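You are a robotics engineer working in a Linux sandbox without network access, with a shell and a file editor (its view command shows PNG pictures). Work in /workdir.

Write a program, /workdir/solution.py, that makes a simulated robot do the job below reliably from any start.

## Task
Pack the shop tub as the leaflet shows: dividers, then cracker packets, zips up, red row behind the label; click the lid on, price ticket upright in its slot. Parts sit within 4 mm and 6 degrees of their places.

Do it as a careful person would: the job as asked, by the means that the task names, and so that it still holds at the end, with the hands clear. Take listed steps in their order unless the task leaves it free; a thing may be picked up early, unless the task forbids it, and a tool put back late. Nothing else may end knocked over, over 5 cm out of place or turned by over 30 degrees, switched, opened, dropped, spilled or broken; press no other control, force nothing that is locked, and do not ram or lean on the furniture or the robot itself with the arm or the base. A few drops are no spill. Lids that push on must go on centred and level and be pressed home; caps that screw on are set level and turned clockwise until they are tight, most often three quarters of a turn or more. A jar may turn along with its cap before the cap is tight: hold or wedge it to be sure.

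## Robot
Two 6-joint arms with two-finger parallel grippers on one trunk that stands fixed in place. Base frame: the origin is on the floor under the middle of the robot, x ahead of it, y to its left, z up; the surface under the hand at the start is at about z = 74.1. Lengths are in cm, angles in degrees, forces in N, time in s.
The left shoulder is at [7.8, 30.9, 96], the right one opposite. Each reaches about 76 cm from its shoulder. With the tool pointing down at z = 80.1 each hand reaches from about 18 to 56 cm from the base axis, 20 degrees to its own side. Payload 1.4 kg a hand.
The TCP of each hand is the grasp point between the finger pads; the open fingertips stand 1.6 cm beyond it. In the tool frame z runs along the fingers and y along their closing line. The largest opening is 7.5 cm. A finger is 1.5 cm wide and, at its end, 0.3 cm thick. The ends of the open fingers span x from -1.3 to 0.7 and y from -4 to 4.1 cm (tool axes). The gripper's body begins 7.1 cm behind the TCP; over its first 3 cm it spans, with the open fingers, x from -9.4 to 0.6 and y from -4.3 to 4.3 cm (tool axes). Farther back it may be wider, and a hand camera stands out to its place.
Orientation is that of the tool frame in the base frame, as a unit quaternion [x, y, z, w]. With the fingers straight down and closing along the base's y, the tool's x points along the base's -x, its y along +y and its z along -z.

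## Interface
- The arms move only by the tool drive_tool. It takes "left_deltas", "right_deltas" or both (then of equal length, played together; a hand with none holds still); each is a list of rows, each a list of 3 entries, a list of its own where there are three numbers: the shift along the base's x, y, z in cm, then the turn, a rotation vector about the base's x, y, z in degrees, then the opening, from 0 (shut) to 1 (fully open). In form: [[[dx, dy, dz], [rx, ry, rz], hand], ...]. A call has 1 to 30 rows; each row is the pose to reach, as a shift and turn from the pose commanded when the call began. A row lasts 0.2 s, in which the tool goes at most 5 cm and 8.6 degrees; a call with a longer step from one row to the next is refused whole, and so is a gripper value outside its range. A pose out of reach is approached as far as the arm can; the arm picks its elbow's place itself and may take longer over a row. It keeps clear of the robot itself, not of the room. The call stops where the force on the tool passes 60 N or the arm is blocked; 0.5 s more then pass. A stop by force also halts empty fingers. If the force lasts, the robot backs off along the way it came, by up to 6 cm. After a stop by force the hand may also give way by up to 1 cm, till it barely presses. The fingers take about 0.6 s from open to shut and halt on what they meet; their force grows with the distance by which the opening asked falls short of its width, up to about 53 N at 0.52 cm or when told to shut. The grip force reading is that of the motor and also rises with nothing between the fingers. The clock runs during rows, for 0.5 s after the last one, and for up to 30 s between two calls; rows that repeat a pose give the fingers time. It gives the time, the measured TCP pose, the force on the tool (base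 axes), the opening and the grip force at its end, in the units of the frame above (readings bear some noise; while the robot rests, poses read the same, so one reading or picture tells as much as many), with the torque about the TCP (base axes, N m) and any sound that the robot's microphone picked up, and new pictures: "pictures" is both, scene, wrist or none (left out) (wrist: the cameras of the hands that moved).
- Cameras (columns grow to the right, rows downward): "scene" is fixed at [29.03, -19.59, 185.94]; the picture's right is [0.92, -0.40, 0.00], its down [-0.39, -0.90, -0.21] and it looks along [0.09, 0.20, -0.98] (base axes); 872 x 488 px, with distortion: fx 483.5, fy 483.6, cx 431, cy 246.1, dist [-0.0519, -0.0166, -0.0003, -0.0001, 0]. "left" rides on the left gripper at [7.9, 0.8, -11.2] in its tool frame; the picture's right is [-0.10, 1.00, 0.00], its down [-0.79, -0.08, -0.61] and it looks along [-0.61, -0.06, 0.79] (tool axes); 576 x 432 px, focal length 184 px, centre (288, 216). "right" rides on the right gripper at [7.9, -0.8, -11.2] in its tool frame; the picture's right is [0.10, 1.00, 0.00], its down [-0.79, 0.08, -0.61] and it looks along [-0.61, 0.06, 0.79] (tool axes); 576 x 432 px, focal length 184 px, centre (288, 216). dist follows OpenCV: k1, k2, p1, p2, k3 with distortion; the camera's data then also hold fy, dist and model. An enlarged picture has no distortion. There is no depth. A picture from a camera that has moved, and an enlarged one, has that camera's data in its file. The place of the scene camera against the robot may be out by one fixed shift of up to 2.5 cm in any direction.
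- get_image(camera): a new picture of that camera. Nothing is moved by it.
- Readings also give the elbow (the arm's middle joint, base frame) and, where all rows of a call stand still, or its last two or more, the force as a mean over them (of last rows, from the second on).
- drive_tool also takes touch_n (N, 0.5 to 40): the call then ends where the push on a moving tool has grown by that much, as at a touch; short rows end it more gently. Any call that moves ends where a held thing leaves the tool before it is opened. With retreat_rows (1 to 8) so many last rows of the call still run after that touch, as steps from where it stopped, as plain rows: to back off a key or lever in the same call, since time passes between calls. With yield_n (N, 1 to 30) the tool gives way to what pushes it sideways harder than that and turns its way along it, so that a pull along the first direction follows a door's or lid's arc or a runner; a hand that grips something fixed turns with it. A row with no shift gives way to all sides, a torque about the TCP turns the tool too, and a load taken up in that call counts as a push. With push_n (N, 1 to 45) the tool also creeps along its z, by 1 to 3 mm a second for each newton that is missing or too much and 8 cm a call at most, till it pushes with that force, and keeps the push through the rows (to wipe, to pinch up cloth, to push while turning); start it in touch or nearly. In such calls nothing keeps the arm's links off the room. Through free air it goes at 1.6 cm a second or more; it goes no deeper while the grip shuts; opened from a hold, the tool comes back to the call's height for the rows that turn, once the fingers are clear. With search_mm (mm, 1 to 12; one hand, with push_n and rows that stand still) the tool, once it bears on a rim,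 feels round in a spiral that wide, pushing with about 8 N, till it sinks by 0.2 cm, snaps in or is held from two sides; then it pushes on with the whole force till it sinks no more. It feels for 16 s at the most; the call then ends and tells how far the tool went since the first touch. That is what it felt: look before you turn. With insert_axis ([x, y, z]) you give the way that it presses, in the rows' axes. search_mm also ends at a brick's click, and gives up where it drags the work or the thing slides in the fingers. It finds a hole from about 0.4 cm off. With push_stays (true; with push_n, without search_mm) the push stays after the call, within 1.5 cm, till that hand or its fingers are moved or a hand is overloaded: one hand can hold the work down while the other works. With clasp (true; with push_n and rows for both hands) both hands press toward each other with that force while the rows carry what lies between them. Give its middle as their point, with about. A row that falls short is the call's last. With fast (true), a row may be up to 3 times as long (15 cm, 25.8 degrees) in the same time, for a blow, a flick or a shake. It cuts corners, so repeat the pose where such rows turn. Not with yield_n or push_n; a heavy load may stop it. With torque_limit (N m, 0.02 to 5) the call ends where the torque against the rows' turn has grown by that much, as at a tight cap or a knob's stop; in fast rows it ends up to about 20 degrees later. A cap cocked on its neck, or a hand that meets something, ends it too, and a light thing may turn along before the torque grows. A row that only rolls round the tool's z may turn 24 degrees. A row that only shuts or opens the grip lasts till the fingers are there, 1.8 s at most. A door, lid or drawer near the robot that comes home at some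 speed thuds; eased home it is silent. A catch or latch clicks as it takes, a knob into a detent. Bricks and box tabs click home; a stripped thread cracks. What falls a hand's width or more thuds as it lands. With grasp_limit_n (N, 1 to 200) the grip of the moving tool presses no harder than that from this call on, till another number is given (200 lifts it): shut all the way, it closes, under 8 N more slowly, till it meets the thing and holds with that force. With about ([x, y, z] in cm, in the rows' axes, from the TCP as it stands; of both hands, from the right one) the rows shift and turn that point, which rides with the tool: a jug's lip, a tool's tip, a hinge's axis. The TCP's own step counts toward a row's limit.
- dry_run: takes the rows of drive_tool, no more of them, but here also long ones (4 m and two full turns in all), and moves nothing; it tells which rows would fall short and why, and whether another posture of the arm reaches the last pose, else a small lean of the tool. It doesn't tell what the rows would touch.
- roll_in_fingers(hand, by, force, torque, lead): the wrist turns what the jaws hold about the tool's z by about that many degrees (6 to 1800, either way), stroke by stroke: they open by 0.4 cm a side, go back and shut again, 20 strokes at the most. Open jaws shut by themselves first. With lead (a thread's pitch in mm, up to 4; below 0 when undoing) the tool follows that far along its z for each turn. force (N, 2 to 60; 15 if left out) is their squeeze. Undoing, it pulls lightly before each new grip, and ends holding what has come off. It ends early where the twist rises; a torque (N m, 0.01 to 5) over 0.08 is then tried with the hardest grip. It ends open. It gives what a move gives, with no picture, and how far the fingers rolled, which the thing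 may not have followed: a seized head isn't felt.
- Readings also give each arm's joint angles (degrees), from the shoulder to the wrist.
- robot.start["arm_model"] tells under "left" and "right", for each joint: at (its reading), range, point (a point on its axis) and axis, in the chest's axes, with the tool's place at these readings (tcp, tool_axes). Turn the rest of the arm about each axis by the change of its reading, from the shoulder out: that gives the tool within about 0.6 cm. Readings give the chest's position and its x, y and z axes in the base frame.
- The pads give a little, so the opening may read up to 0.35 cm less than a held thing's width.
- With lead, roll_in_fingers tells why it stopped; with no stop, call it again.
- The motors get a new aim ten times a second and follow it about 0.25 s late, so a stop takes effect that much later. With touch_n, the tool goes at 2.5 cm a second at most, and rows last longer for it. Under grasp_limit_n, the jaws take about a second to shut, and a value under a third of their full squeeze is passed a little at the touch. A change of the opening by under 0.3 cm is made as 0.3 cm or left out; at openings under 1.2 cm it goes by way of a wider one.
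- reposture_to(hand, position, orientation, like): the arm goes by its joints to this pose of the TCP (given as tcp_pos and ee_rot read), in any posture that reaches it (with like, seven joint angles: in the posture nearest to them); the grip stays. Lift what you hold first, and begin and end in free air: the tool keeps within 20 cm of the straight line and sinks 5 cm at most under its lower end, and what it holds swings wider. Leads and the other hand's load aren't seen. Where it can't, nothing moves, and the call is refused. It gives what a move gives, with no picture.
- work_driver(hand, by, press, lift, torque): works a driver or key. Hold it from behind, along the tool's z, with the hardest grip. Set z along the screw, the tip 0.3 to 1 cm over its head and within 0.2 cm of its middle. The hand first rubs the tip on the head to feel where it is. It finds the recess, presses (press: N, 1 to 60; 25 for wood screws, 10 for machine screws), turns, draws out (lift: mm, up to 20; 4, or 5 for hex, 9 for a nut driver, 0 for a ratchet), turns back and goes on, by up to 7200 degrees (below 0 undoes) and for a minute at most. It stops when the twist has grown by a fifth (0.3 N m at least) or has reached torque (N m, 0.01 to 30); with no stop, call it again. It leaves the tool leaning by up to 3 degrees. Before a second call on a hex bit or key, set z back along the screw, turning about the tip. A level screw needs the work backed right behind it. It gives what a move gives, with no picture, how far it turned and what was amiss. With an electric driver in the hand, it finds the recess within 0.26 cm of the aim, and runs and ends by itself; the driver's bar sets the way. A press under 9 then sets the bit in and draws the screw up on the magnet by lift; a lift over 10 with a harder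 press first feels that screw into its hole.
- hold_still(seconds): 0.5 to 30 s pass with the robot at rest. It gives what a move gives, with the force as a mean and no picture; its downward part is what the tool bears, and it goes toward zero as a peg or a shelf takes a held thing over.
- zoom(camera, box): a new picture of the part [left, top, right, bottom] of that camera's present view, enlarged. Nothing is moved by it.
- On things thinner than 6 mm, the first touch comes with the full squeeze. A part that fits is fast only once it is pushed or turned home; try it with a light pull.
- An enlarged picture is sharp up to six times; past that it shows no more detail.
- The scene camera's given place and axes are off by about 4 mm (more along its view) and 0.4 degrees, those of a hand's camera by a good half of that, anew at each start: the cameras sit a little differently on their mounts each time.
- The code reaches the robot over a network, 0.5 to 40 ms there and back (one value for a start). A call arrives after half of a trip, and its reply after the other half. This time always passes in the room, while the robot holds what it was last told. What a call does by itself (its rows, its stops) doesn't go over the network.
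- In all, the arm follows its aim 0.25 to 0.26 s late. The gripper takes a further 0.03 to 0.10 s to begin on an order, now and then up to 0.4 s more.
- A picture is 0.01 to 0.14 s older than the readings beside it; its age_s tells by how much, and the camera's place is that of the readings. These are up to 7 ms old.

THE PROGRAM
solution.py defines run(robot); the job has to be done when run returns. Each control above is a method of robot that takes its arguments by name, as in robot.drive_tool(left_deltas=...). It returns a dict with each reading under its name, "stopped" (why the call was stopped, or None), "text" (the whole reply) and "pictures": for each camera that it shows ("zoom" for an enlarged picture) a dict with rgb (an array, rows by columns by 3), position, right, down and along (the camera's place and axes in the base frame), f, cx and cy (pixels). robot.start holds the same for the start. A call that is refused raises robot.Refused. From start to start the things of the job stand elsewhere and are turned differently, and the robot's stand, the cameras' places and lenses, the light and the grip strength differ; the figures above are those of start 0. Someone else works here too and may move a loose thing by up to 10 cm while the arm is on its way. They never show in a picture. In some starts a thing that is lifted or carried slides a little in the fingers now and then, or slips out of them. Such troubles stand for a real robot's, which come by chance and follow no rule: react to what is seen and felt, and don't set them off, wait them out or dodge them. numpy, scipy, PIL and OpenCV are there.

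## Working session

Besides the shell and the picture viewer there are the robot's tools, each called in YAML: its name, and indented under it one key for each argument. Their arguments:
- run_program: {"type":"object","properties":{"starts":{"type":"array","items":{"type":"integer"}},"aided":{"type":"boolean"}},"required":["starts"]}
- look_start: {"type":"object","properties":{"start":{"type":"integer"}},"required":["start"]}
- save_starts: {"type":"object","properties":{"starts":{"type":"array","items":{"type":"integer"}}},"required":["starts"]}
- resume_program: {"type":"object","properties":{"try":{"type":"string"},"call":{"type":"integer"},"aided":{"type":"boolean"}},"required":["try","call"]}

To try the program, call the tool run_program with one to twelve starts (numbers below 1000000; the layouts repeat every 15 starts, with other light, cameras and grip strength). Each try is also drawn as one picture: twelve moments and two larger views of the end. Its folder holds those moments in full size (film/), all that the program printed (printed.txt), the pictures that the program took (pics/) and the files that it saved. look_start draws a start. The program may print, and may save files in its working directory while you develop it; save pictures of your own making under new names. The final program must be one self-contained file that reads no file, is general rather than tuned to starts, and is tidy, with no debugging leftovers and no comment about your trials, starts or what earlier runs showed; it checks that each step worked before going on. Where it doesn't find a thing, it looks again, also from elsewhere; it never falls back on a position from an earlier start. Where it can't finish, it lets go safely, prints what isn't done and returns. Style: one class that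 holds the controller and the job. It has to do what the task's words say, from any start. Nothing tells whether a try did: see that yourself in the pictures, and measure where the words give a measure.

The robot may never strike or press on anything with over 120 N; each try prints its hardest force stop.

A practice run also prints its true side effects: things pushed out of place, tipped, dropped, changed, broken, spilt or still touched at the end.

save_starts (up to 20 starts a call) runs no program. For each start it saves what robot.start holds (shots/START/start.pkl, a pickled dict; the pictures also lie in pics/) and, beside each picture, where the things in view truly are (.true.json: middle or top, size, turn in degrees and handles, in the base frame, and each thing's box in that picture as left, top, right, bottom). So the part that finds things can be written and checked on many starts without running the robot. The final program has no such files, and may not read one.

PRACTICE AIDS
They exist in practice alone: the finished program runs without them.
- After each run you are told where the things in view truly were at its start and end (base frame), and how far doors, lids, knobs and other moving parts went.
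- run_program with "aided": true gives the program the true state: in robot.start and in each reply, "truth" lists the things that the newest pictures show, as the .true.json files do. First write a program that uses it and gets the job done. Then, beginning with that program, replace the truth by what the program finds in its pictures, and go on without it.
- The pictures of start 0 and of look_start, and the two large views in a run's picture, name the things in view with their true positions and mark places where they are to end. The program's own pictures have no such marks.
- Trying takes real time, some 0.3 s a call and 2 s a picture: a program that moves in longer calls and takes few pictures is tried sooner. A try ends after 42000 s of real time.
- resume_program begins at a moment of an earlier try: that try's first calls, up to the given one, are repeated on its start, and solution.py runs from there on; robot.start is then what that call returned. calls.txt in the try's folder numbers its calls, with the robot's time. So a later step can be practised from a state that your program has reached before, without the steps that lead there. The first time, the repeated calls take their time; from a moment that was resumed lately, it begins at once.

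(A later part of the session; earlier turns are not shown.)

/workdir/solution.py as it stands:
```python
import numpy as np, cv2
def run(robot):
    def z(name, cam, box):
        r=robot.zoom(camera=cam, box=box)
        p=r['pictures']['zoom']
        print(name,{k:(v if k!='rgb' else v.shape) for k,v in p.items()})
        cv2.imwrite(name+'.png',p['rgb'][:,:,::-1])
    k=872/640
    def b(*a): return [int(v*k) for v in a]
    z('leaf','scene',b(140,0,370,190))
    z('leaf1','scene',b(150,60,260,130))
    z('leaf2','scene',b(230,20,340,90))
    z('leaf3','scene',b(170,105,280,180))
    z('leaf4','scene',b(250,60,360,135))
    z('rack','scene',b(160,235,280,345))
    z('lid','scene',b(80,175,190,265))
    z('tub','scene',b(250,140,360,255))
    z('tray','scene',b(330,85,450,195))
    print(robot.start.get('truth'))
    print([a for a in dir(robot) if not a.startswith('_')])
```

run_program:
  starts: [4]
  aided: true

```text
start 4: the program ran to its end; ended at 0 s after 9 calls; force stops 0; side effects: none; picture: runs/003_start4/film.png
truly, at the start (base frame, cm): shop tub middle [53.6, -2.4, 78.6], turned -71.0 degrees; red cracker packet middle [53.7, -30.5, 78.6], turned -60.0 degrees; red cracker packet middle [58.5, -19.9, 78.6], turned -60.0 degrees; red cracker packet middle [53.0, -38.7, 78.6], turned -60.0 degrees; orange cracker packet middle [46.3, -27.1, 78.6], turned -60.0 degrees; orange cracker packet middle [65.3, -31.5, 78.6], turned -60.0 degrees; orange cracker packet middle [57.8, -28.1, 78.6], turned -60.0 degrees; green cracker packet middle [54.5, -22.3, 78.6], turned -60.0 degrees; green cracker packet middle [49.7, -32.9, 78.6], turned -60.0 degrees; green cracker packet middle [61.2, -33.9, 78.6], turned -60.0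 degrees; white cracker packet middle [61.9, -25.7, 78.6], turned -60.0 degrees; white cracker packet middle [50.4, -24.7, 78.6], turned -60.0 degrees; white cracker packet middle [57.1, -36.3, 78.6], turned -60.0 degrees; short divider middle [42.9, 23.7, 77.1], turned -74.0 degrees; short divider middle [45.3, 24.4, 77.1], turned -74.0 degrees; long divider middle [47.6, 25.1, 77.1], turned -74.0 degrees
truly, at the end (base frame, cm): shop tub middle [53.6, -2.4, 78.6], turned -71.0 degrees; red cracker packet middle [53.7, -30.5, 78.6], turned -60.0 degrees; red cracker packet middle [58.5, -19.9, 78.6], turned -60.0 degrees; red cracker packet middle [53.0, -38.7, 78.6], turned -60.0 degrees; orange cracker packet middle [46.3, -27.1, 78.6], turned -60.0 degrees; orange cracker packet middle [65.3, -31.5, 78.6], turned -60.0 degrees; orange cracker packet middle [57.8, -28.1, 78.6], turned -60.0 degrees; green cracker packet middle [54.5, -22.3, 78.6], turned -60.0 degrees; green cracker packet middle [49.7, -32.9, 78.6], turned -60.0 degrees; green cracker packet middle [61.2, -33.9, 78.6], turned -60.0 degrees; white cracker packet middle [61.9, -25.7, 78.6], turned -60.0 degrees; white cracker packet middle [50.4, -24.7, 78.6], turned -60.0 degrees; white cracker packet middle [57.1, -36.3, 78.6], turned -60.0 degrees; short divider middle [42.9, 23.7, 77.1], turned -74.0 degrees; short divider middle [45.3, 24.4, 77.1], turned -74.0 degrees; long divider middle [47.6, 25.1, 77.1], turned -74.0 degrees
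.06, 178.06]), 'right': array([-0.5759, -0.8175,  0.    ]), 'down': array([-0.7544,  0.5315, -0.3852]), 'along': array([ 0.3149, -0.2219, -0.9228]), 'f': 1992.5, 'cx': 111.0, 'cy': 425.9, 'age_s': 0.111, 'rgb': (487, 872, 3)}
[{'name': 'shop tub', 'centre': [53.6, -2.4, 78.6], 'size': [18.5, 11.7, 9.5], 'yaw': -71.0, 'tilt': 0, 'foot_top_z': [73.9, 83.4]}, {'name': 'red cracker packet', 'centre': [53.7, -30.5, 78.6], 'size': [5.3, 2.0, 8.3], 'yaw': -60.0, 'tilt': 0, 'foot_top_z': [74.5, 82.8]}, {'name': 'red cracker packet', 'centre': [58.5, -19.9, 78.6], 'size': [5.3, 2.0, 8.3], 'yaw': -60.0, 'tilt': 0, 'foot_top_z': [74.5, 82.8]}, {'name': 'red cracker packet', 'centre': [53.0, -38.7, 78.6], 'size': [5.3, 2.0, 8.3], 'yaw': -60.0, 'tilt': 0, 'foot_top_z': [74.5, 82.8]}, {'name': 'orange cracker packet', 'centre': [46.3, -27.1, 78.6], 'size': [5.3, 2.0, 8.3], 'yaw': -60.0, 'tilt': 0, 'foot_top_z': [74.5, 82.8]}, {'name': 'orange cracker packet', 'centre': [65.3, -31.5, 78.6], 'size': [5.3, 2.0, 8.3], 'yaw': -60.0, 'tilt': 0, 'foot_top_z': [74.5, 82.8]}, {'name': 'orange cracker packet', 'centre': [57.8, -28.1, 78.6], 'size': [5.3, 2.0, 8.3], 'yaw': -60.0, 'tilt': 0, 'foot_top_z': [74.5, 82.8]}, {'name': 'green cracker packet', 'centre': [54.5, -22.3, 78.6], 'size': [5.3, 2.0, 8.3], 'yaw': -60.0, 'tilt': 0, 'foot_top_z': [74.5, 82.8]}, {'name': 'green cracker packet', 'centre': [49.7, -32.9, 78.6], 'size': [5.3, 2.0, 8.3], 'yaw': -60.0, 'tilt': 0, 'foot_top_z': [74.5, 82.8]}, {'name': 'green cracker packet', 'centre': [61.2, -33.9, 78.6], 'size': [5.3, 2.0, 8.3], 'yaw': -60.0, 'tilt': 0, 'foot_top_z': [74.5, 82.8]}, {'name': 'white cracker packet', 'centre': [61.9, -25.7, 78.6], 'size': [5.3, 2.0, 8.3], 'yaw': -60.0, 'tilt': 0, 'foot_top_z': [74.5, 82.8]}, {'name': 'white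 cracker packet', 'centre': [50.4, -24.7, 78.6], 'size': [5.3, 2.0, 8.3], 'yaw': -60.0, 'tilt': 0, 'foot_top_z': [74.5, 82.8]}, {'name': 'white cracker packet', 'centre': [57.1, -36.3, 78.6], 'size': [5.3, 2.0, 8.3], 'yaw': -60.0, 'tilt': 0, 'foot_top_z': [74.5, 82.8]}, {'name': 'short divider', 'centre': [42.9, 23.7, 77.1], 'size': [11.0, 0.2, 5.2], 'yaw': -74.0, 'tilt': 0, 'foot_top_z': [74.5, 79.7]}, {'name': 'short divider', 'centre': [45.3, 24.4, 77.1], 'size': [11.0, 0.2, 5.2], 'yaw': -74.0, 'tilt': 0, 'foot_top_z': [74.5, 79.7]}, {'name': 'long divider', 'centre': [47.6, 25.1, 77.1], 'size': [17.8, 0.2, 5.2], 'yaw': -74.0, 'tilt': 0, 'foot_top_z': [74.5, 79.7]}]
['Refused', 'start']
```

```bash
cd /workdir; ls -R runs/003_start4; cat runs/003_start4/calls.txt; cut -c1-400 runs/003_start4/printed.txt
```

```text
runs/003_start4:
calls.txt
film
film.png
leaf.png
leaf1.png
leaf2.png
leaf3.png
leaf4.png
lid.png
pics
printed.txt
rack.png
solution.py
tray.png
tub.png

runs/003_start4/film:
00_0s.png
01_0s.png
02_0s.png
03_0s.png
04_0s.png
05_0s.png
06_0s.png
07_0s.png
08_0s.png
09_0s.png
10_0s.png
11_0s.png

runs/003_start4/pics:
000_left.json
000_left.png
000_right.json
000_right.png
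000_scene.json
000_scene.png
001_zoom.json
001_zoom.png
002_zoom.json
002_zoom.png
003_zoom.json
003_zoom.png
004_zoom.json
004_zoom.png
005_zoom.json
005_zoom.png
006_zoom.json
006_zoom.png
007_zoom.json
007_zoom.png
008_zoom.json
008_zoom.png
009_zoom.json
009_zoom.png
1 0.0 s zoom
2 0.1 s zoom
3 0.1 s zoom
4 0.1 s zoom
5 0.2 s zoom
6 0.2 s zoom
7 0.3 s zoom
8 0.3 s zoom
9 0.3 s zoom
leaf {'position': array([ 21.19,  17.06, 178.06]), 'right': array([-0.5759, -0.8175,  0.    ]), 'down': array([-0.7544,  0.5315, -0.3852]), 'along': array([ 0.3149, -0.2219, -0.9228]), 'f': 1145.6, 'cx': 595.3, 'cy': 464.9, 'age_s': 0.1, 'rgb': (487, 872, 3)}
leaf1 {'position': array([ 21.19,  17.06, 178.06]), 'right': array([-0.5759, -0.8175,  0.    ]), 'down': array([-0.7544,  0.5315, -0.3852]), 'along': array([ 0.3149, -0.2219, -0.9228]), 'f': 3078.2, 'cx': 1200.6, 'cy': 832.1, 'age_s': 0.107, 'rgb': (487, 872, 3)}
leaf2 {'position': array([ 21.19,  17.06, 178.06]), 'right': array([-0.5759, -0.8175,  0.    ]), 'down': array([-0.7544,  0.5315, -0.3852]), 'along': array([ 0.3149, -0.2219, -0.9228]), 'f': 3113.6, 'cx': 654.9, 'cy': 1114.2, 'age_s': 0.081, 'rgb': (487, 872, 3)}
leaf3 {'position': array([ 21.19,  17.06, 178.06]), 'right': array([-0.5759, -0.8175,  0.    ]), 'down': array([-0.7544,  0.5315, -0.3852]), 'along': array([ 0.3149, -0.2219, -0.9228]), 'f': 2930.1, 'cx': 1032.6, 'cy': 492.5, 'age_s': 0.111, 'rgb': (487, 872, 3)}
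leaf4 {'position': array([ 21.19,  17.06, 178.06]), 'right': array([-0.5759, -0.8175,  0.    ]), 'down': array([-0.7544,  0.5315, -0.3852]), 'along': array([ 0.3149, -0.2219, -0.9228]), 'f': 2927.6, 'cx': 512.3, 'cy': 786.6, 'age_s': 0.084, 'rgb': (487, 872, 3)}
rack {'position': array([ 21.19,  17.06, 178.06]), 'right': array([-0.5759, -0.8175,  0.    ]), 'down': array([-0.7544,  0.5315, -0.3852]), 'along': array([ 0.3149, -0.2219, -0.9228]), 'f': 1962.6, 'cx': 859.0, 'cy': -235.3, 'age_s': 0.101, 'rgb': (487, 872, 3)}
lid {'position': array([ 21.19,  17.06, 178.06]), 'right': array([-0.5759, -0.8175,  0.    ]), 'down': array([-0.7544,  0.5315, -0.3852]), 'along': array([ 0.3149, -0.2219, -0.9228]), 'f': 2401.8, 'cx': 1411.9, 'cy': 31.7, 'age_s': 0.098, 'rgb': (487, 872, 3)}
tub {'position': array([ 21.19,  17.06, 178.06]), 'right': array([-0.5759, -0.8175,  0.    ]), 'down': array([-0.7544,  0.5315, -0.3852]), 'along': array([ 0.3149, -0.2219, -0.9228]), 'f': 1912.6, 'cx': 485.7, 'cy': 173.8, 'age_s': 0.104, 'rgb': (487, 872, 3)}
tray {'position': array([ 21.19,  17.06, 178.06]), 'right': array([-0.5759, -0.8175,  0.    ]), 'down': array([-0.7544,  0.5315, -0.3852]), 'along': array([ 0.3149, -0.2219, -0.9228]), 'f': 1992.5, 'cx': 111.0, 'cy': 425.9, 'age_s': 0.111, 'rgb': (487, 872, 3)}
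[{'name': 'shop tub', 'centre': [53.6, -2.4, 78.6], 'size': [18.5, 11.7, 9.5], 'yaw': -71.0, 'tilt': 0, 'foot_top_z': [73.9, 83.4]}, {'name': 'red cracker packet', 'centre': [53.7, -30.5, 78.6], 'size': [5.3, 2.0, 8.3], 'yaw': -60.0, 'tilt': 0, 'foot_top_z': [74.5, 82.8]}, {'name': 'red cracker packet', 'centre': [58.5, -19.9, 78.6], 'size': [5.3, 2.0, 8.3], 'yaw': -60.0, 'tilt': 0, 'foot_top_z': 
['Refused', 'start']
```

View /workdir/runs/003_start4/leaf.png

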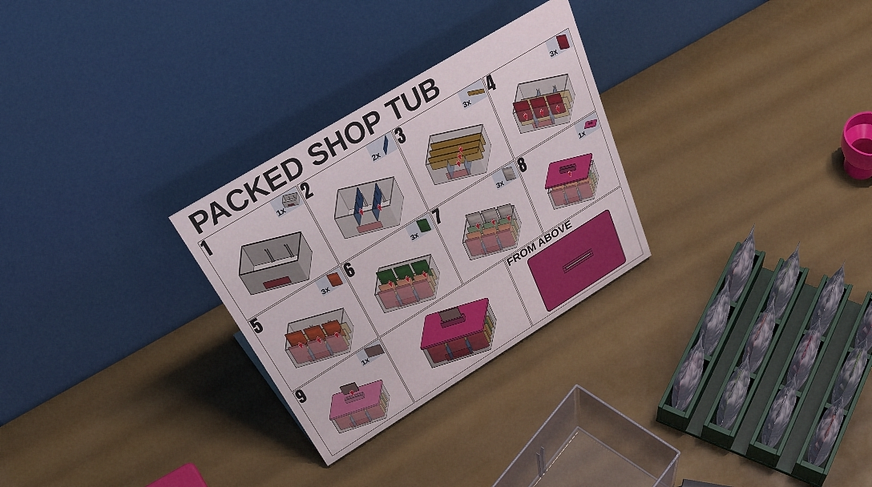

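```bash
cd /workdir; cat > dev/tile.py <<'E'
import sys, cv2, numpy as np
def tile(files,out,cols=2,w=None,label=False):
    ims=[cv2.imread(f) if isinstance(f,str) else f for f in files]
    if w: ims=[cv2.resize(i,(w,int(i.shape[0]*w/i.shape[1])),interpolation=cv2.INTER_AREA if w<i.shape[1] else cv2.INTER_CUBIC) for i in ims]
    H=max(i.shape[0] for i in ims); W=max(i.shape[1] for i in ims)
    rows=(len(ims)+cols-1)//cols
    o=np.zeros((rows*H,cols*W,3),np.uint8)
    for k,i in enumerate(ims):
        i=i.copy()
        if label and isinstance(files[k],str): cv2.putText(i,files[k].split('/')[-1][:-4],(4,16),0,0.5,(0,255,255),1)
        o[k//cols*H:k//cols*H+i.shape[0],k%cols*W:k%cols*W+i.shape[1]]=i
    cv2.imwrite(out,o)
if __name__=='__main__':
    tile(sys.argv[4:],sys.argv[1],int(sys.argv[2]),int(sys.argv[3]) or None,True)
E
R=runs/003_start4; python3 dev/tile.py dev/a.png 2 0 $R/leaf[1-4].png;  python3 dev/tile.py dev/b.png 2 0 $R/{rack,lid,tub,tray}.png
```

```text
(no output)
```

View /workdir/dev/a.png

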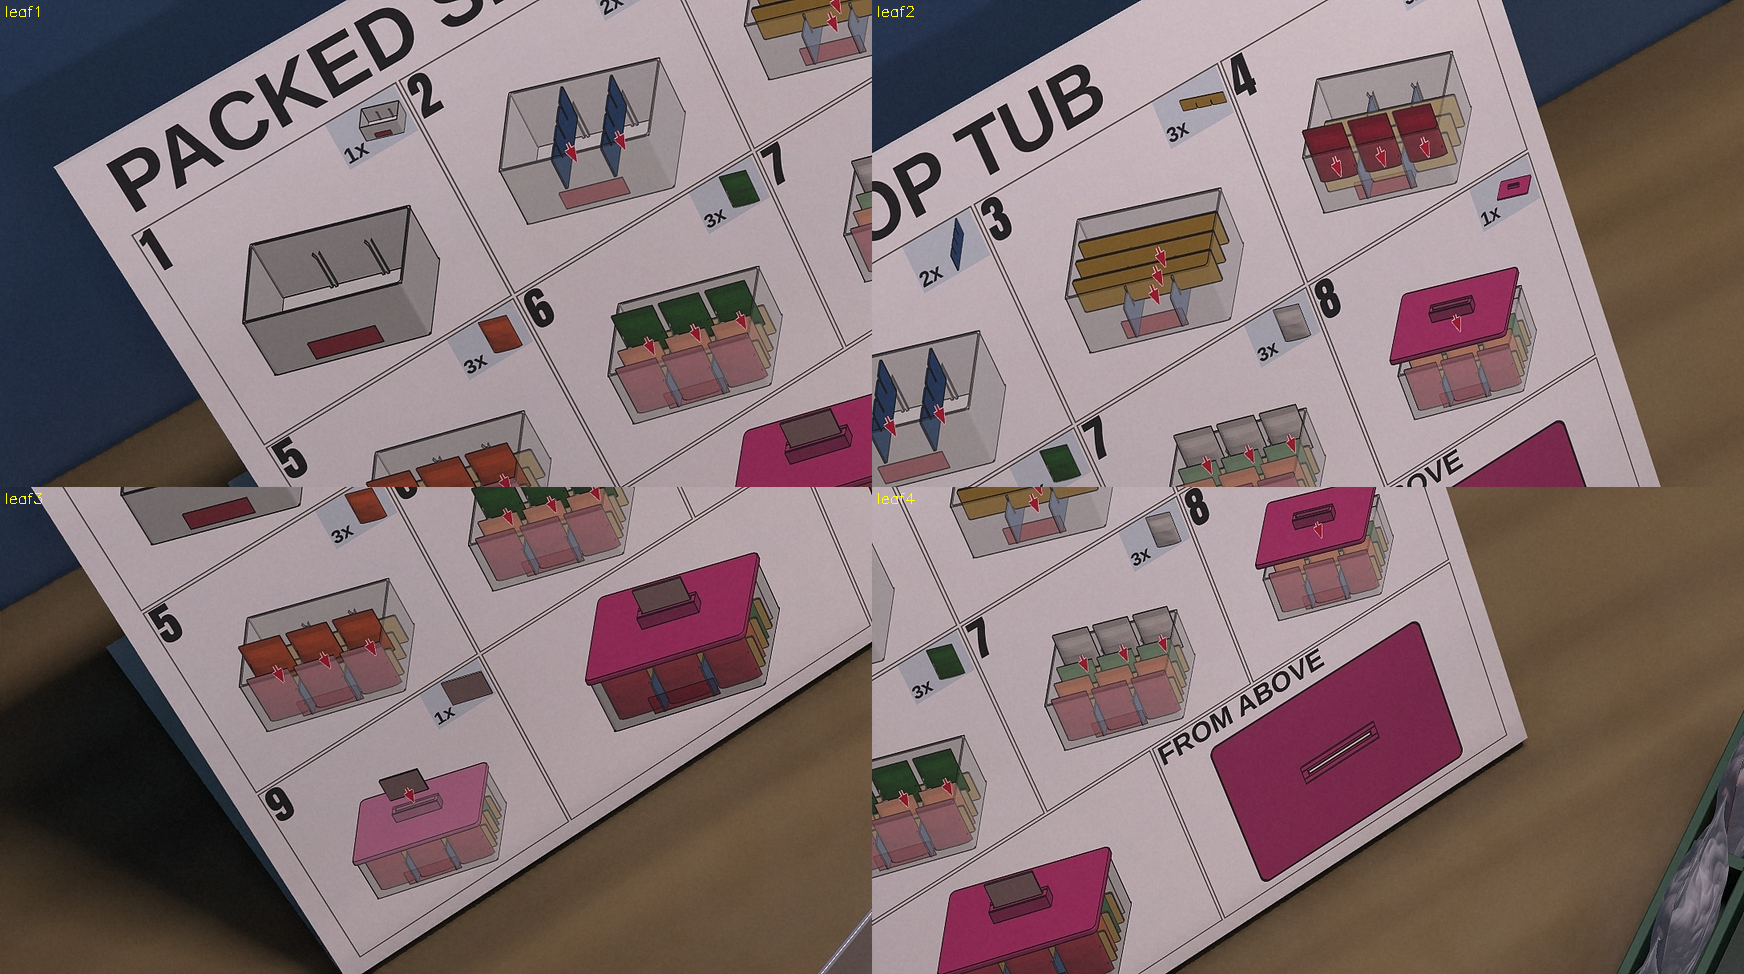

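View /workdir/dev/b.png

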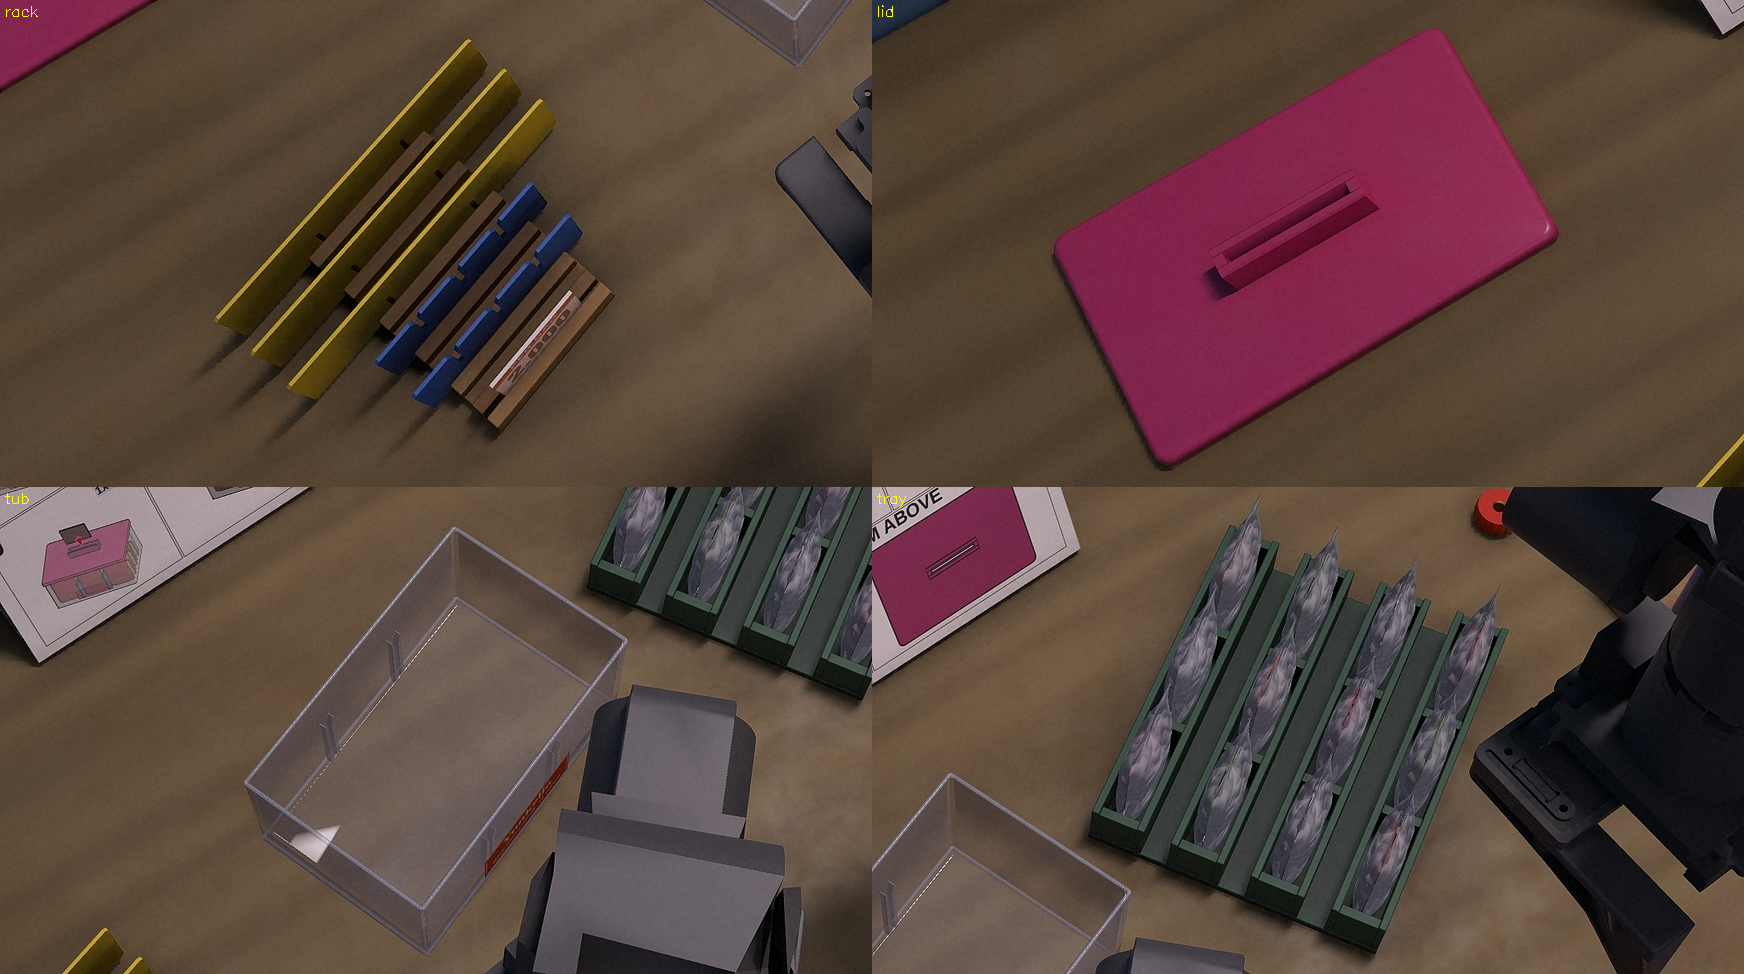

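```bash
cd /workdir; cat > dev/lib0.py <<'E'
import numpy as np, cv2, pickle, time
from scipy.spatial.transform import Rotation as Rot
def Rz(a): return Rot.from_euler('z',a,degrees=True).as_matrix()
def Ry(a): return Rot.from_euler('y',a,degrees=True).as_matrix()
def Rx(a): return Rot.from_euler('x',a,degrees=True).as_matrix()
DOWN=np.diag([-1.,1,-1])
def tool(yaw,pitch=0,roll=0):
    # pitch>0: fingers point forward (away from the camera side)
    return Rz(yaw)@Ry(-pitch)@Rx(roll)@DOWN
class Kin:
    def __init__(s,start,hand):
        m=start['arm_model'][hand]; k=[0,1,3,4,5,6]; s.k=k
        C=np.array(start['chest axes']).T; c=np.array(start['chest position'])
        s.at=np.array(m['at'])[k]; s.rng=np.array(m['range'])[k]
        s.pt=np.array(m['point'])[k]@C.T+c; s.ax=np.array(m['axis'])[k]@C.T
        s.ax/=np.linalg.norm(s.ax,axis=1)[:,None]
        s.p0=C@np.array(m['tcp'])+c; s.R0=Rot.from_matrix(C@np.array(m['tool_axes']).T).as_matrix()
    def fk(s,q,jac=False):
        R=np.eye(3); t=np.zeros(3); A=[];P=[]
        Rs=Rot.from_rotvec(s.ax*np.radians(q-s.at)[:,None]).as_matrix()
        for i in range(6):
            A.append(R@s.ax[i]); P.append(R@s.pt[i]+t)
            t=t+R@(s.pt[i]-Rs[i]@s.pt[i]); R=R@Rs[i]
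        p=R@s.p0+t; Rt=R@s.R0
        if not jac: return p,Rt
        A=np.array(A);P=np.array(P)
        return p,Rt,np.vstack([np.cross(A,p-P).T,A.T])
    def ik(s,p,R,q=None,margin=0):
        q=s.at.copy() if q is None else q.copy()
        for it in range(60):
            pc,Rc,J=s.fk(q,True)
            e=np.r_[p-pc,20*Rot.from_matrix(R@Rc.T).as_rotvec()]
            if np.linalg.norm(e)<0.01: break
            J=J*np.r_[1,1,1,20,20,20][:,None]
            d=np.degrees(np.linalg.solve(J.T@J+1.0*np.eye(6),J.T@e))
            d*=min(1,20/np.abs(d).max())
            q=np.clip(q+d,s.rng[:,0]+margin,s.rng[:,1]-margin)
        return q,np.linalg.norm(e)
class Dev:
    def __init__(s,robot):
        s.robot=robot; s.r=robot.start; s.log=[]; s.n=0
    def pose(s,h):
        return np.array(s.r[h+'_tcp_pos']),Rot.from_quat(s.r[h+'_ee_rot']).as_matrix()
    def rel(s,h,dp,rv=(0,0,0),g=None,step=3.0,rstep=7.0,hold=0,**kw):
        g=s.grip[h] if g is None else g
        s.grip[h]=g
        dp=np.array(dp,float); rv=np.array(rv,float)
        n=max(1,int(np.ceil(max(np.linalg.norm(dp)/step,np.linalg.norm(rv)/rstep))))
        done=0
        while done<n:
            m=min(30-hold,n-done)
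            rows=[[list(dp*(i+1)/n),list(rv*(i+1)/n),g] for i in range(m)]
            rows+= [rows[-1]]*hold
            s.r=s.robot.drive_tool(**{h+'_deltas':rows},pictures='none',**kw)
            done+=m
            if s.r['stopped']: print('STOP',s.r['stopped']); break
        return s.r
    grip={'left':1.0,'right':1.0}
    def go(s,h,p,R=None,g=None,it=1,**kw):
        for k in range(it):
            pc,Rc=s.pose(h)
            rv=np.zeros(3) if R is None else Rot.from_matrix(R@Rc.T).as_rotvec(degrees=True)
            s.rel(h,np.array(p)-pc,rv,g,**kw)
        pc,Rc=s.pose(h)
        print('go',h,np.round(p,2),'err',np.round(pc-p,2),None if R is None else np.round(Rot.from_matrix(Rc@R.T).as_rotvec(degrees=True),2),s.r[h+'_joint angles'],s.r[h+'_wrist_force'])
    def snap(s,name,cam,box=None):
        r=s.robot.get_image(camera=cam) if box is None else s.robot.zoom(camera=cam,box=[int(b) for b in box])
        p=dict(r['pictures'][cam if box is None else 'zoom'])
        cv2.imwrite(name+'.png',p.pop('rgb')[:,:,::-1])
        p.update(name=name,cam=cam,box=box,read={k:v for k,v in s.r.items() if k not in('pictures','text','arm_model','truth')},truth=r.get('truth'))
        s.log.append(p); pickle.dump(s.log,open('log.pkl','wb'))
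        return p
E
cat > dev/reach.py <<'E'
import sys; sys.path.insert(0,'dev')
from lib0 import *
st=pickle.load(open('shots/4/start.pkl','rb'))
print(st['arm_model'])
for s in range(15):
    d=pickle.load(open(f'shots/{s}/start.pkl','rb'))
    p=d['pictures']['scene']; im=p['rgb'].astype(float)
    r,g,b=im[...,0],im[...,1],im[...,2]
    m=((r>2*g)&(r>80)&(b>g*0.9)).astype(np.uint8)
    n,lab,stats,cen=cv2.connectedComponentsWithStats(m)
    out=[]
    for i in np.argsort(-stats[1:,4])[:3]+1:
        ys,xs=np.nonzero(lab==i)
        K=np.array([[p['f'],0,p['cx']],[0,p['fy'],p['cy']],[0,0,1]])
        u=cv2.undistortPoints(np.c_[xs,ys].astype(np.float32)[:,None],K,p['dist'])[:,0]
        ray=u[:,:1]*p['right']+u[:,1:]*p['down']+p['along']
        P=p['position']+ray*((75-p['position'][2])/ray[:,2:])
        rc=cv2.minAreaRect(P[:,:2].astype(np.float32))
        if min(rc[1])>9 and max(rc[1])<22: out.append((np.round(rc[0],1),np.round(rc[1],1),round(rc[2])))
    print(s,out)
K=Kin(st,'right')
for yaw,pitch,roll in [(0,0,0),(0,20,0),(0,40,0),(90,0,0),(90,20,0),(90,0,-10),(90,0,-20),(90,0,10)]:
  o=[]
  for y in (-40,-30,-20,-10,0,10):
    q=None; best=None
    for x in np.arange(35,85,0.5):
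        q,e=K.ik(np.array([x,y,81.]),tool(yaw,pitch,roll),q)
        if e<0.05: best=x
        elif best: break
    o.append(best and float(best))
  print(yaw,pitch,roll,o)
E
python3 dev/reach.py
```

```text
{'left': {'at': [45.66, 20.3, 0.0, 80.16, 79.44, 90.12, 45.5], 'range': [[-148.0, 173.0], [-88.0, 118.0], [0.0, 0.0], [2.0, 175.0], [-88.0, 88.0], [2.0, 178.0], [-118.0, 118.0]], 'point': [[6.0, 30.0, -4.09], [7.4, 28.57, 0.0], [7.4, 28.57, 0.0], [13.8, 22.02, 24.76], [31.4, 4.01, 26.21], [34.17, 1.17, 18.82], [31.42, 4.0, 15.28]], 'axis': [[0.0, 0.0, -1.0], [0.7152, 0.6989, 0.0], [0.0, 0.0, 0.0], [0.7152, 0.6989, 0.0], [0.7152, 0.6989, 0.0], [0.6989, -0.7152, 0.0016], [-0.0026, -0.0003, 1.0]], 'slides': [False, False, False, False, False, False, False], 'tcp': [27.05, 4.02, 2.17], 'tool_axes': [[-1.0, 0.0027, -0.0026], [0.0027, 1.0, 0.0003], [0.0026, 0.0003, -1.0]]}, 'right': {'at': [9.97, 6.15, 0.0, 86.13, 87.63, 89.67, 9.82], 'range': [[-148.0, 173.0], [-88.0, 118.0], [0.0, 0.0], [2.0, 175.0], [-88.0, 88.0], [2.0, 178.0], [-118.0, 118.0]], 'point': [[6.0, -30.0, -4.09], [7.97, -29.65, 0.0], [7.97, -29.65, 0.0], [10.75, -29.16, 26.25], [35.1, -24.88, 31.27], [39.0, -24.2, 23.87], [35.11, -24.86, 20.34]], 'axis': [[0.0, 0.0, 1.0], [-0.1731, 0.9849, 0.0], [0.0, 0.0, 0.0], [-0.1731, 0.9849, 0.0], [-0.1731, 0.9849, 0.0], [-0.9849, -0.1731, -0.0016], [0.0006, 0.0059, -1.0]], 'slides': [False, False, False, False, False, False, False], 'tcp': [30.72, -24.8, 7.24], 'tool_axes': [[-1.0, -0.0026, -0.0006], [-0.0026, 1.0, 0.0059], [0.0006, 0.0059, -1.0]]}}
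0 [(array([75.2, 33.4]), array([12.3, 18.9]), 20)]
1 []
2 [(array([75.4, 29.7]), array([19.7, 12.8]), 81)]
3 [(array([79.9, 36.1]), array([12.3, 19.6]), 15)]
4 [(array([73.6, 34. ]), array([19.4, 12.5]), 88)]
5 [(array([74. , 22.6]), array([13.7, 21. ]), 5)]
6 [(array([74.6, 33.2]), array([20., 13.]), 87)]
7 [(array([63.2, 39.5]), array([12.6, 19.3]), 26)]
8 [(array([79.9, 27.2]), array([12.9, 19.7]), 11)]
9 [(array([78.6, 23.5]), array([20.4, 13.1]), 69)]
10 [(array([79.5, 38.4]), array([17.4, 12.1]), 65)]
11 [(array([58.4, 37.9]), array([18.9, 12.1]), 72)]
12 [(array([69.5, 46.2]), array([19.6, 12.6]), 89)]
13 [(array([69.8, 49.5]), array([19.3, 12.4]), 66)]
14 [(array([64.1, 21.7]), array([19.5, 12.6]), 76)]
0 0 0 [53.5, 54.5, 53.5, 50.5, 45.0, 36.0]
0 20 0 [62.0, 62.5, 62.0, 59.0, 53.5, 44.5]
0 40 0 [70.0, 71.0, 70.0, 67.5, 62.0, 53.5]
90 0 0 [58.5, 58.5, 56.5, 52.5, 46.0, None]
90 20 0 [56.5, 58.5, 58.5, 56.0, 52.0, 44.5]
90 0 -10 [62.5, 62.5, 61.0, 57.0, 50.0, 39.0]
90 0 -20 [67.0, 67.0, 65.0, 61.0, 54.5, 43.5]
90 0 10 [53.5, 54.0, 52.0, 48.0, 41.5, None]
```

```bash
cd /workdir; cat > dev/e1.py <<'E'
def run(robot):
    D=Dev(robot)
    D.go('left',[35,24,98],tool(0),it=1)
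    D.go('left',[42,24,92],tool(0,25),it=2)
    D.snap('l_rack','left'); D.snap('l_rack_z','left',[188,90,388,240])
    D.go('right',[45,-28,96],tool(20,30),it=2)
    D.snap('r_tray','right'); D.snap('r_tray_z','right',[188,90,388,240])
    D.go('right',[55,-28,98],tool(20,40),it=2)
    D.snap('r_tray2','right'); D.snap('r_tray2_z','right',[168,50,408,230])
    D.go('right',[38,-35,88],tool(30,55),it=2)
    D.snap('r_tray3','right'); D.snap('r_tray3_z','right',[168,50,408,230])
    D.go('right',[40,-38,100],tool(20,20),it=1)
    D.go('left',[45,10,99],tool(-20,25),it=1)
    D.go('left',[52,-2,96],tool(-20,35),it=2)
    D.snap('l_tub','left'); D.snap('l_tub_z','left',[168,50,408,230])
    D.go('left',[45,-2,92],tool(-80,0),it=2)
    D.snap('l_tub2','left')
    D.snap('s','scene')
    D.go('left',[45,20,99],tool(0,25),it=1)
    D.go('left',[68,33,90],tool(0,50),it=2)
    D.snap('l_lid','left'); D.snap('l_lid_z','left',[168,50,408,230])
E
cat dev/lib0.py dev/e1.py > solution.py
```

```text
(no output)
```

run_program:
  starts: [4]
  aided: true

```text
start 4: the program ran to its end; ended at 25 s after 32 calls; force stops 0; side effects: none; picture: runs/004_start4/film.png
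truly, at the start (base frame, cm): shop tub middle [53.6, -2.4, 78.6], turned -71.0 degrees; red cracker packet middle [53.7, -30.5, 78.6], turned -60.0 degrees; red cracker packet middle [58.5, -19.9, 78.6], turned -60.0 degrees; red cracker packet middle [53.0, -38.7, 78.6], turned -60.0 degrees; orange cracker packet middle [46.3, -27.1, 78.6], turned -60.0 degrees; orange cracker packet middle [65.3, -31.5, 78.6], turned -60.0 degrees; orange cracker packet middle [57.8, -28.1, 78.6], turned -60.0 degrees; green cracker packet middle [54.5, -22.3, 78.6], turned -60.0 degrees; green cracker packet middle [49.7, -32.9, 78.6], turned -60.0 degrees; green cracker packet middle [61.2, -33.9, 78.6], turned -60.0 degrees; white cracker packet middle [61.9, -25.7, 78.6], turned -60.0 degrees; white cracker packet middle [50.4, -24.7, 78.6], turned -60.0 degrees; white cracker packet middle [57.1, -36.3, 78.6], turned -60.0 degrees; short divider middle [42.9, 23.7, 77.1], turned -74.0 degrees; short divider middle [45.3, 24.4, 77.1], turned -74.0 degrees; long divider middle [47.6, 25.1, 77.1], turned -74.0 degrees
truly, at the end (base frame, cm): shop tub middle [53.6, -2.4, 78.6], turned -71.0 degrees; red cracker packet middle [53.7, -30.5, 78.6], turned -60.0 degrees; red cracker packet middle [58.5, -19.9, 78.6], turned -60.0 degrees; red cracker packet middle [53.0, -38.7, 78.6], turned -60.0 degrees; orange cracker packet middle [46.3, -27.1, 78.6], turned -60.0 degrees; orange cracker packet middle [65.3, -31.5, 78.6], turned -60.0 degrees; orange cracker packet middle [57.8, -28.1, 78.6], turned -60.0 degrees; green cracker packet middle [54.5, -22.3, 78.6], turned -60.0 degrees; green cracker packet middle [49.7, -32.9, 78.6], turned -60.0 degrees; green cracker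 packet middle [61.2, -33.9, 78.6], turned -60.0 degrees; white cracker packet middle [61.9, -25.7, 78.6], turned -60.0 degrees; white cracker packet middle [50.4, -24.7, 78.6], turned -60.0 degrees; white cracker packet middle [57.1, -36.3, 78.6], turned -60.0 degrees; short divider middle [42.9, 23.7, 77.1], turned -74.0 degrees; short divider middle [45.3, 24.4, 77.1], turned -74.0 degrees; long divider middle [47.6, 25.1, 77.1], turned -74.0 degrees
go left [35 24 98] err [-0.02  0.03 -0.01] [ 0.23 -0.11  0.  ] [10.3, 14.6, 0.0, 88.0, 77.3, 90.4, 10.3] [-2.2, 0.6, -0.3]
go left [42 24 92] err [ 0.02  0.09 -0.02] [-0.06 -0.07 -0.25] [10.1, 8.7, 0.0, 110.0, 36.6, 94.1, 9.0] [0.7, -0.2, 0.9]
go right [ 45 -28  96] err [-0.09  0.05 -0.14] [-0.13  0.1  -0.01] [0.9, 9.0, 0.0, 101.8, 40.6, 80.7, -16.8] [1.1, 1.1, 0.1]
go right [ 55 -28  98] err [0.02 0.   0.1 ] [-0.13 -0.17  0.28] [-0.7, 23.0, 0.0, 82.6, 36.2, 76.8, -16.4] [-1.6, 0.2, 0.1]
go right [ 38 -35  88] err [ 0.07 -0.05  0.01] [ 0.04 -0.24  0.16] [-25.4, -3.9, 0.0, 145.5, -0.8, 47.4, -39.8] [-0.8, 0.9, 0.6]
go right [ 40 -38 100] err [ 0.07 -0.05 -0.03] [-0.13 -0.27  0.21] [-14.8, 9.5, 0.0, 89.4, 64.2, 78.7, -33.3] [-0.1, 0.9, -1.2]
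go left [45 10 99] err [ 0.15  0.23 -0.01] [-0.08 -0.09  0.04] [27.3, 23.7, 0.0, 74.5, 56.9, 93.1, 6.6] [-1.9, 0.7, 0.1]
go left [52 -2 96] err [ 0.07 -0.06 -0.01] [-0.06  0.27  0.04] [36.5, 47.7, 0.0, 45.7, 52.9, 99.3, 13.9] [-2.1, 1.5, -0.7]
go left [45 -2 92] err [3.96 0.23 2.22] [-16.77 -14.52  35.05] [37.8, 62.9, 0.0, 17.4, 78.1, 92.4, -7.2] [-0.8, 0.9, 0.2]
go left [45 20 99] err [ 0.04 -0.03  0.03] [ 0.12  0.29 -0.56] [15.5, 15.9, 0.0, 84.8, 55.3, 96.2, 13.6] [2.5, 0.1, -0.1]
go left [68 33 90] err [-0.04  0.01  0.05] [-0.1  -0.31  0.21] [-3.3, 48.0, 0.0, 66.9, 14.8, 87.5, -1.9] [-0.7, -0.1, 0.1]
```

```bash
cd /workdir; R=runs/004_start4; python3 dev/tile.py dev/a.png 3 0 $R/{l_rack,l_rack_z,l_tub,l_tub_z,l_lid,l_lid_z}.png;  python3 dev/tile.py dev/b.png 3 0 $R/{r_tray,r_tray2,r_tray3,r_tray_z,r_tray2_z,r_tray3_z}.png
```

```text
(no output)
```

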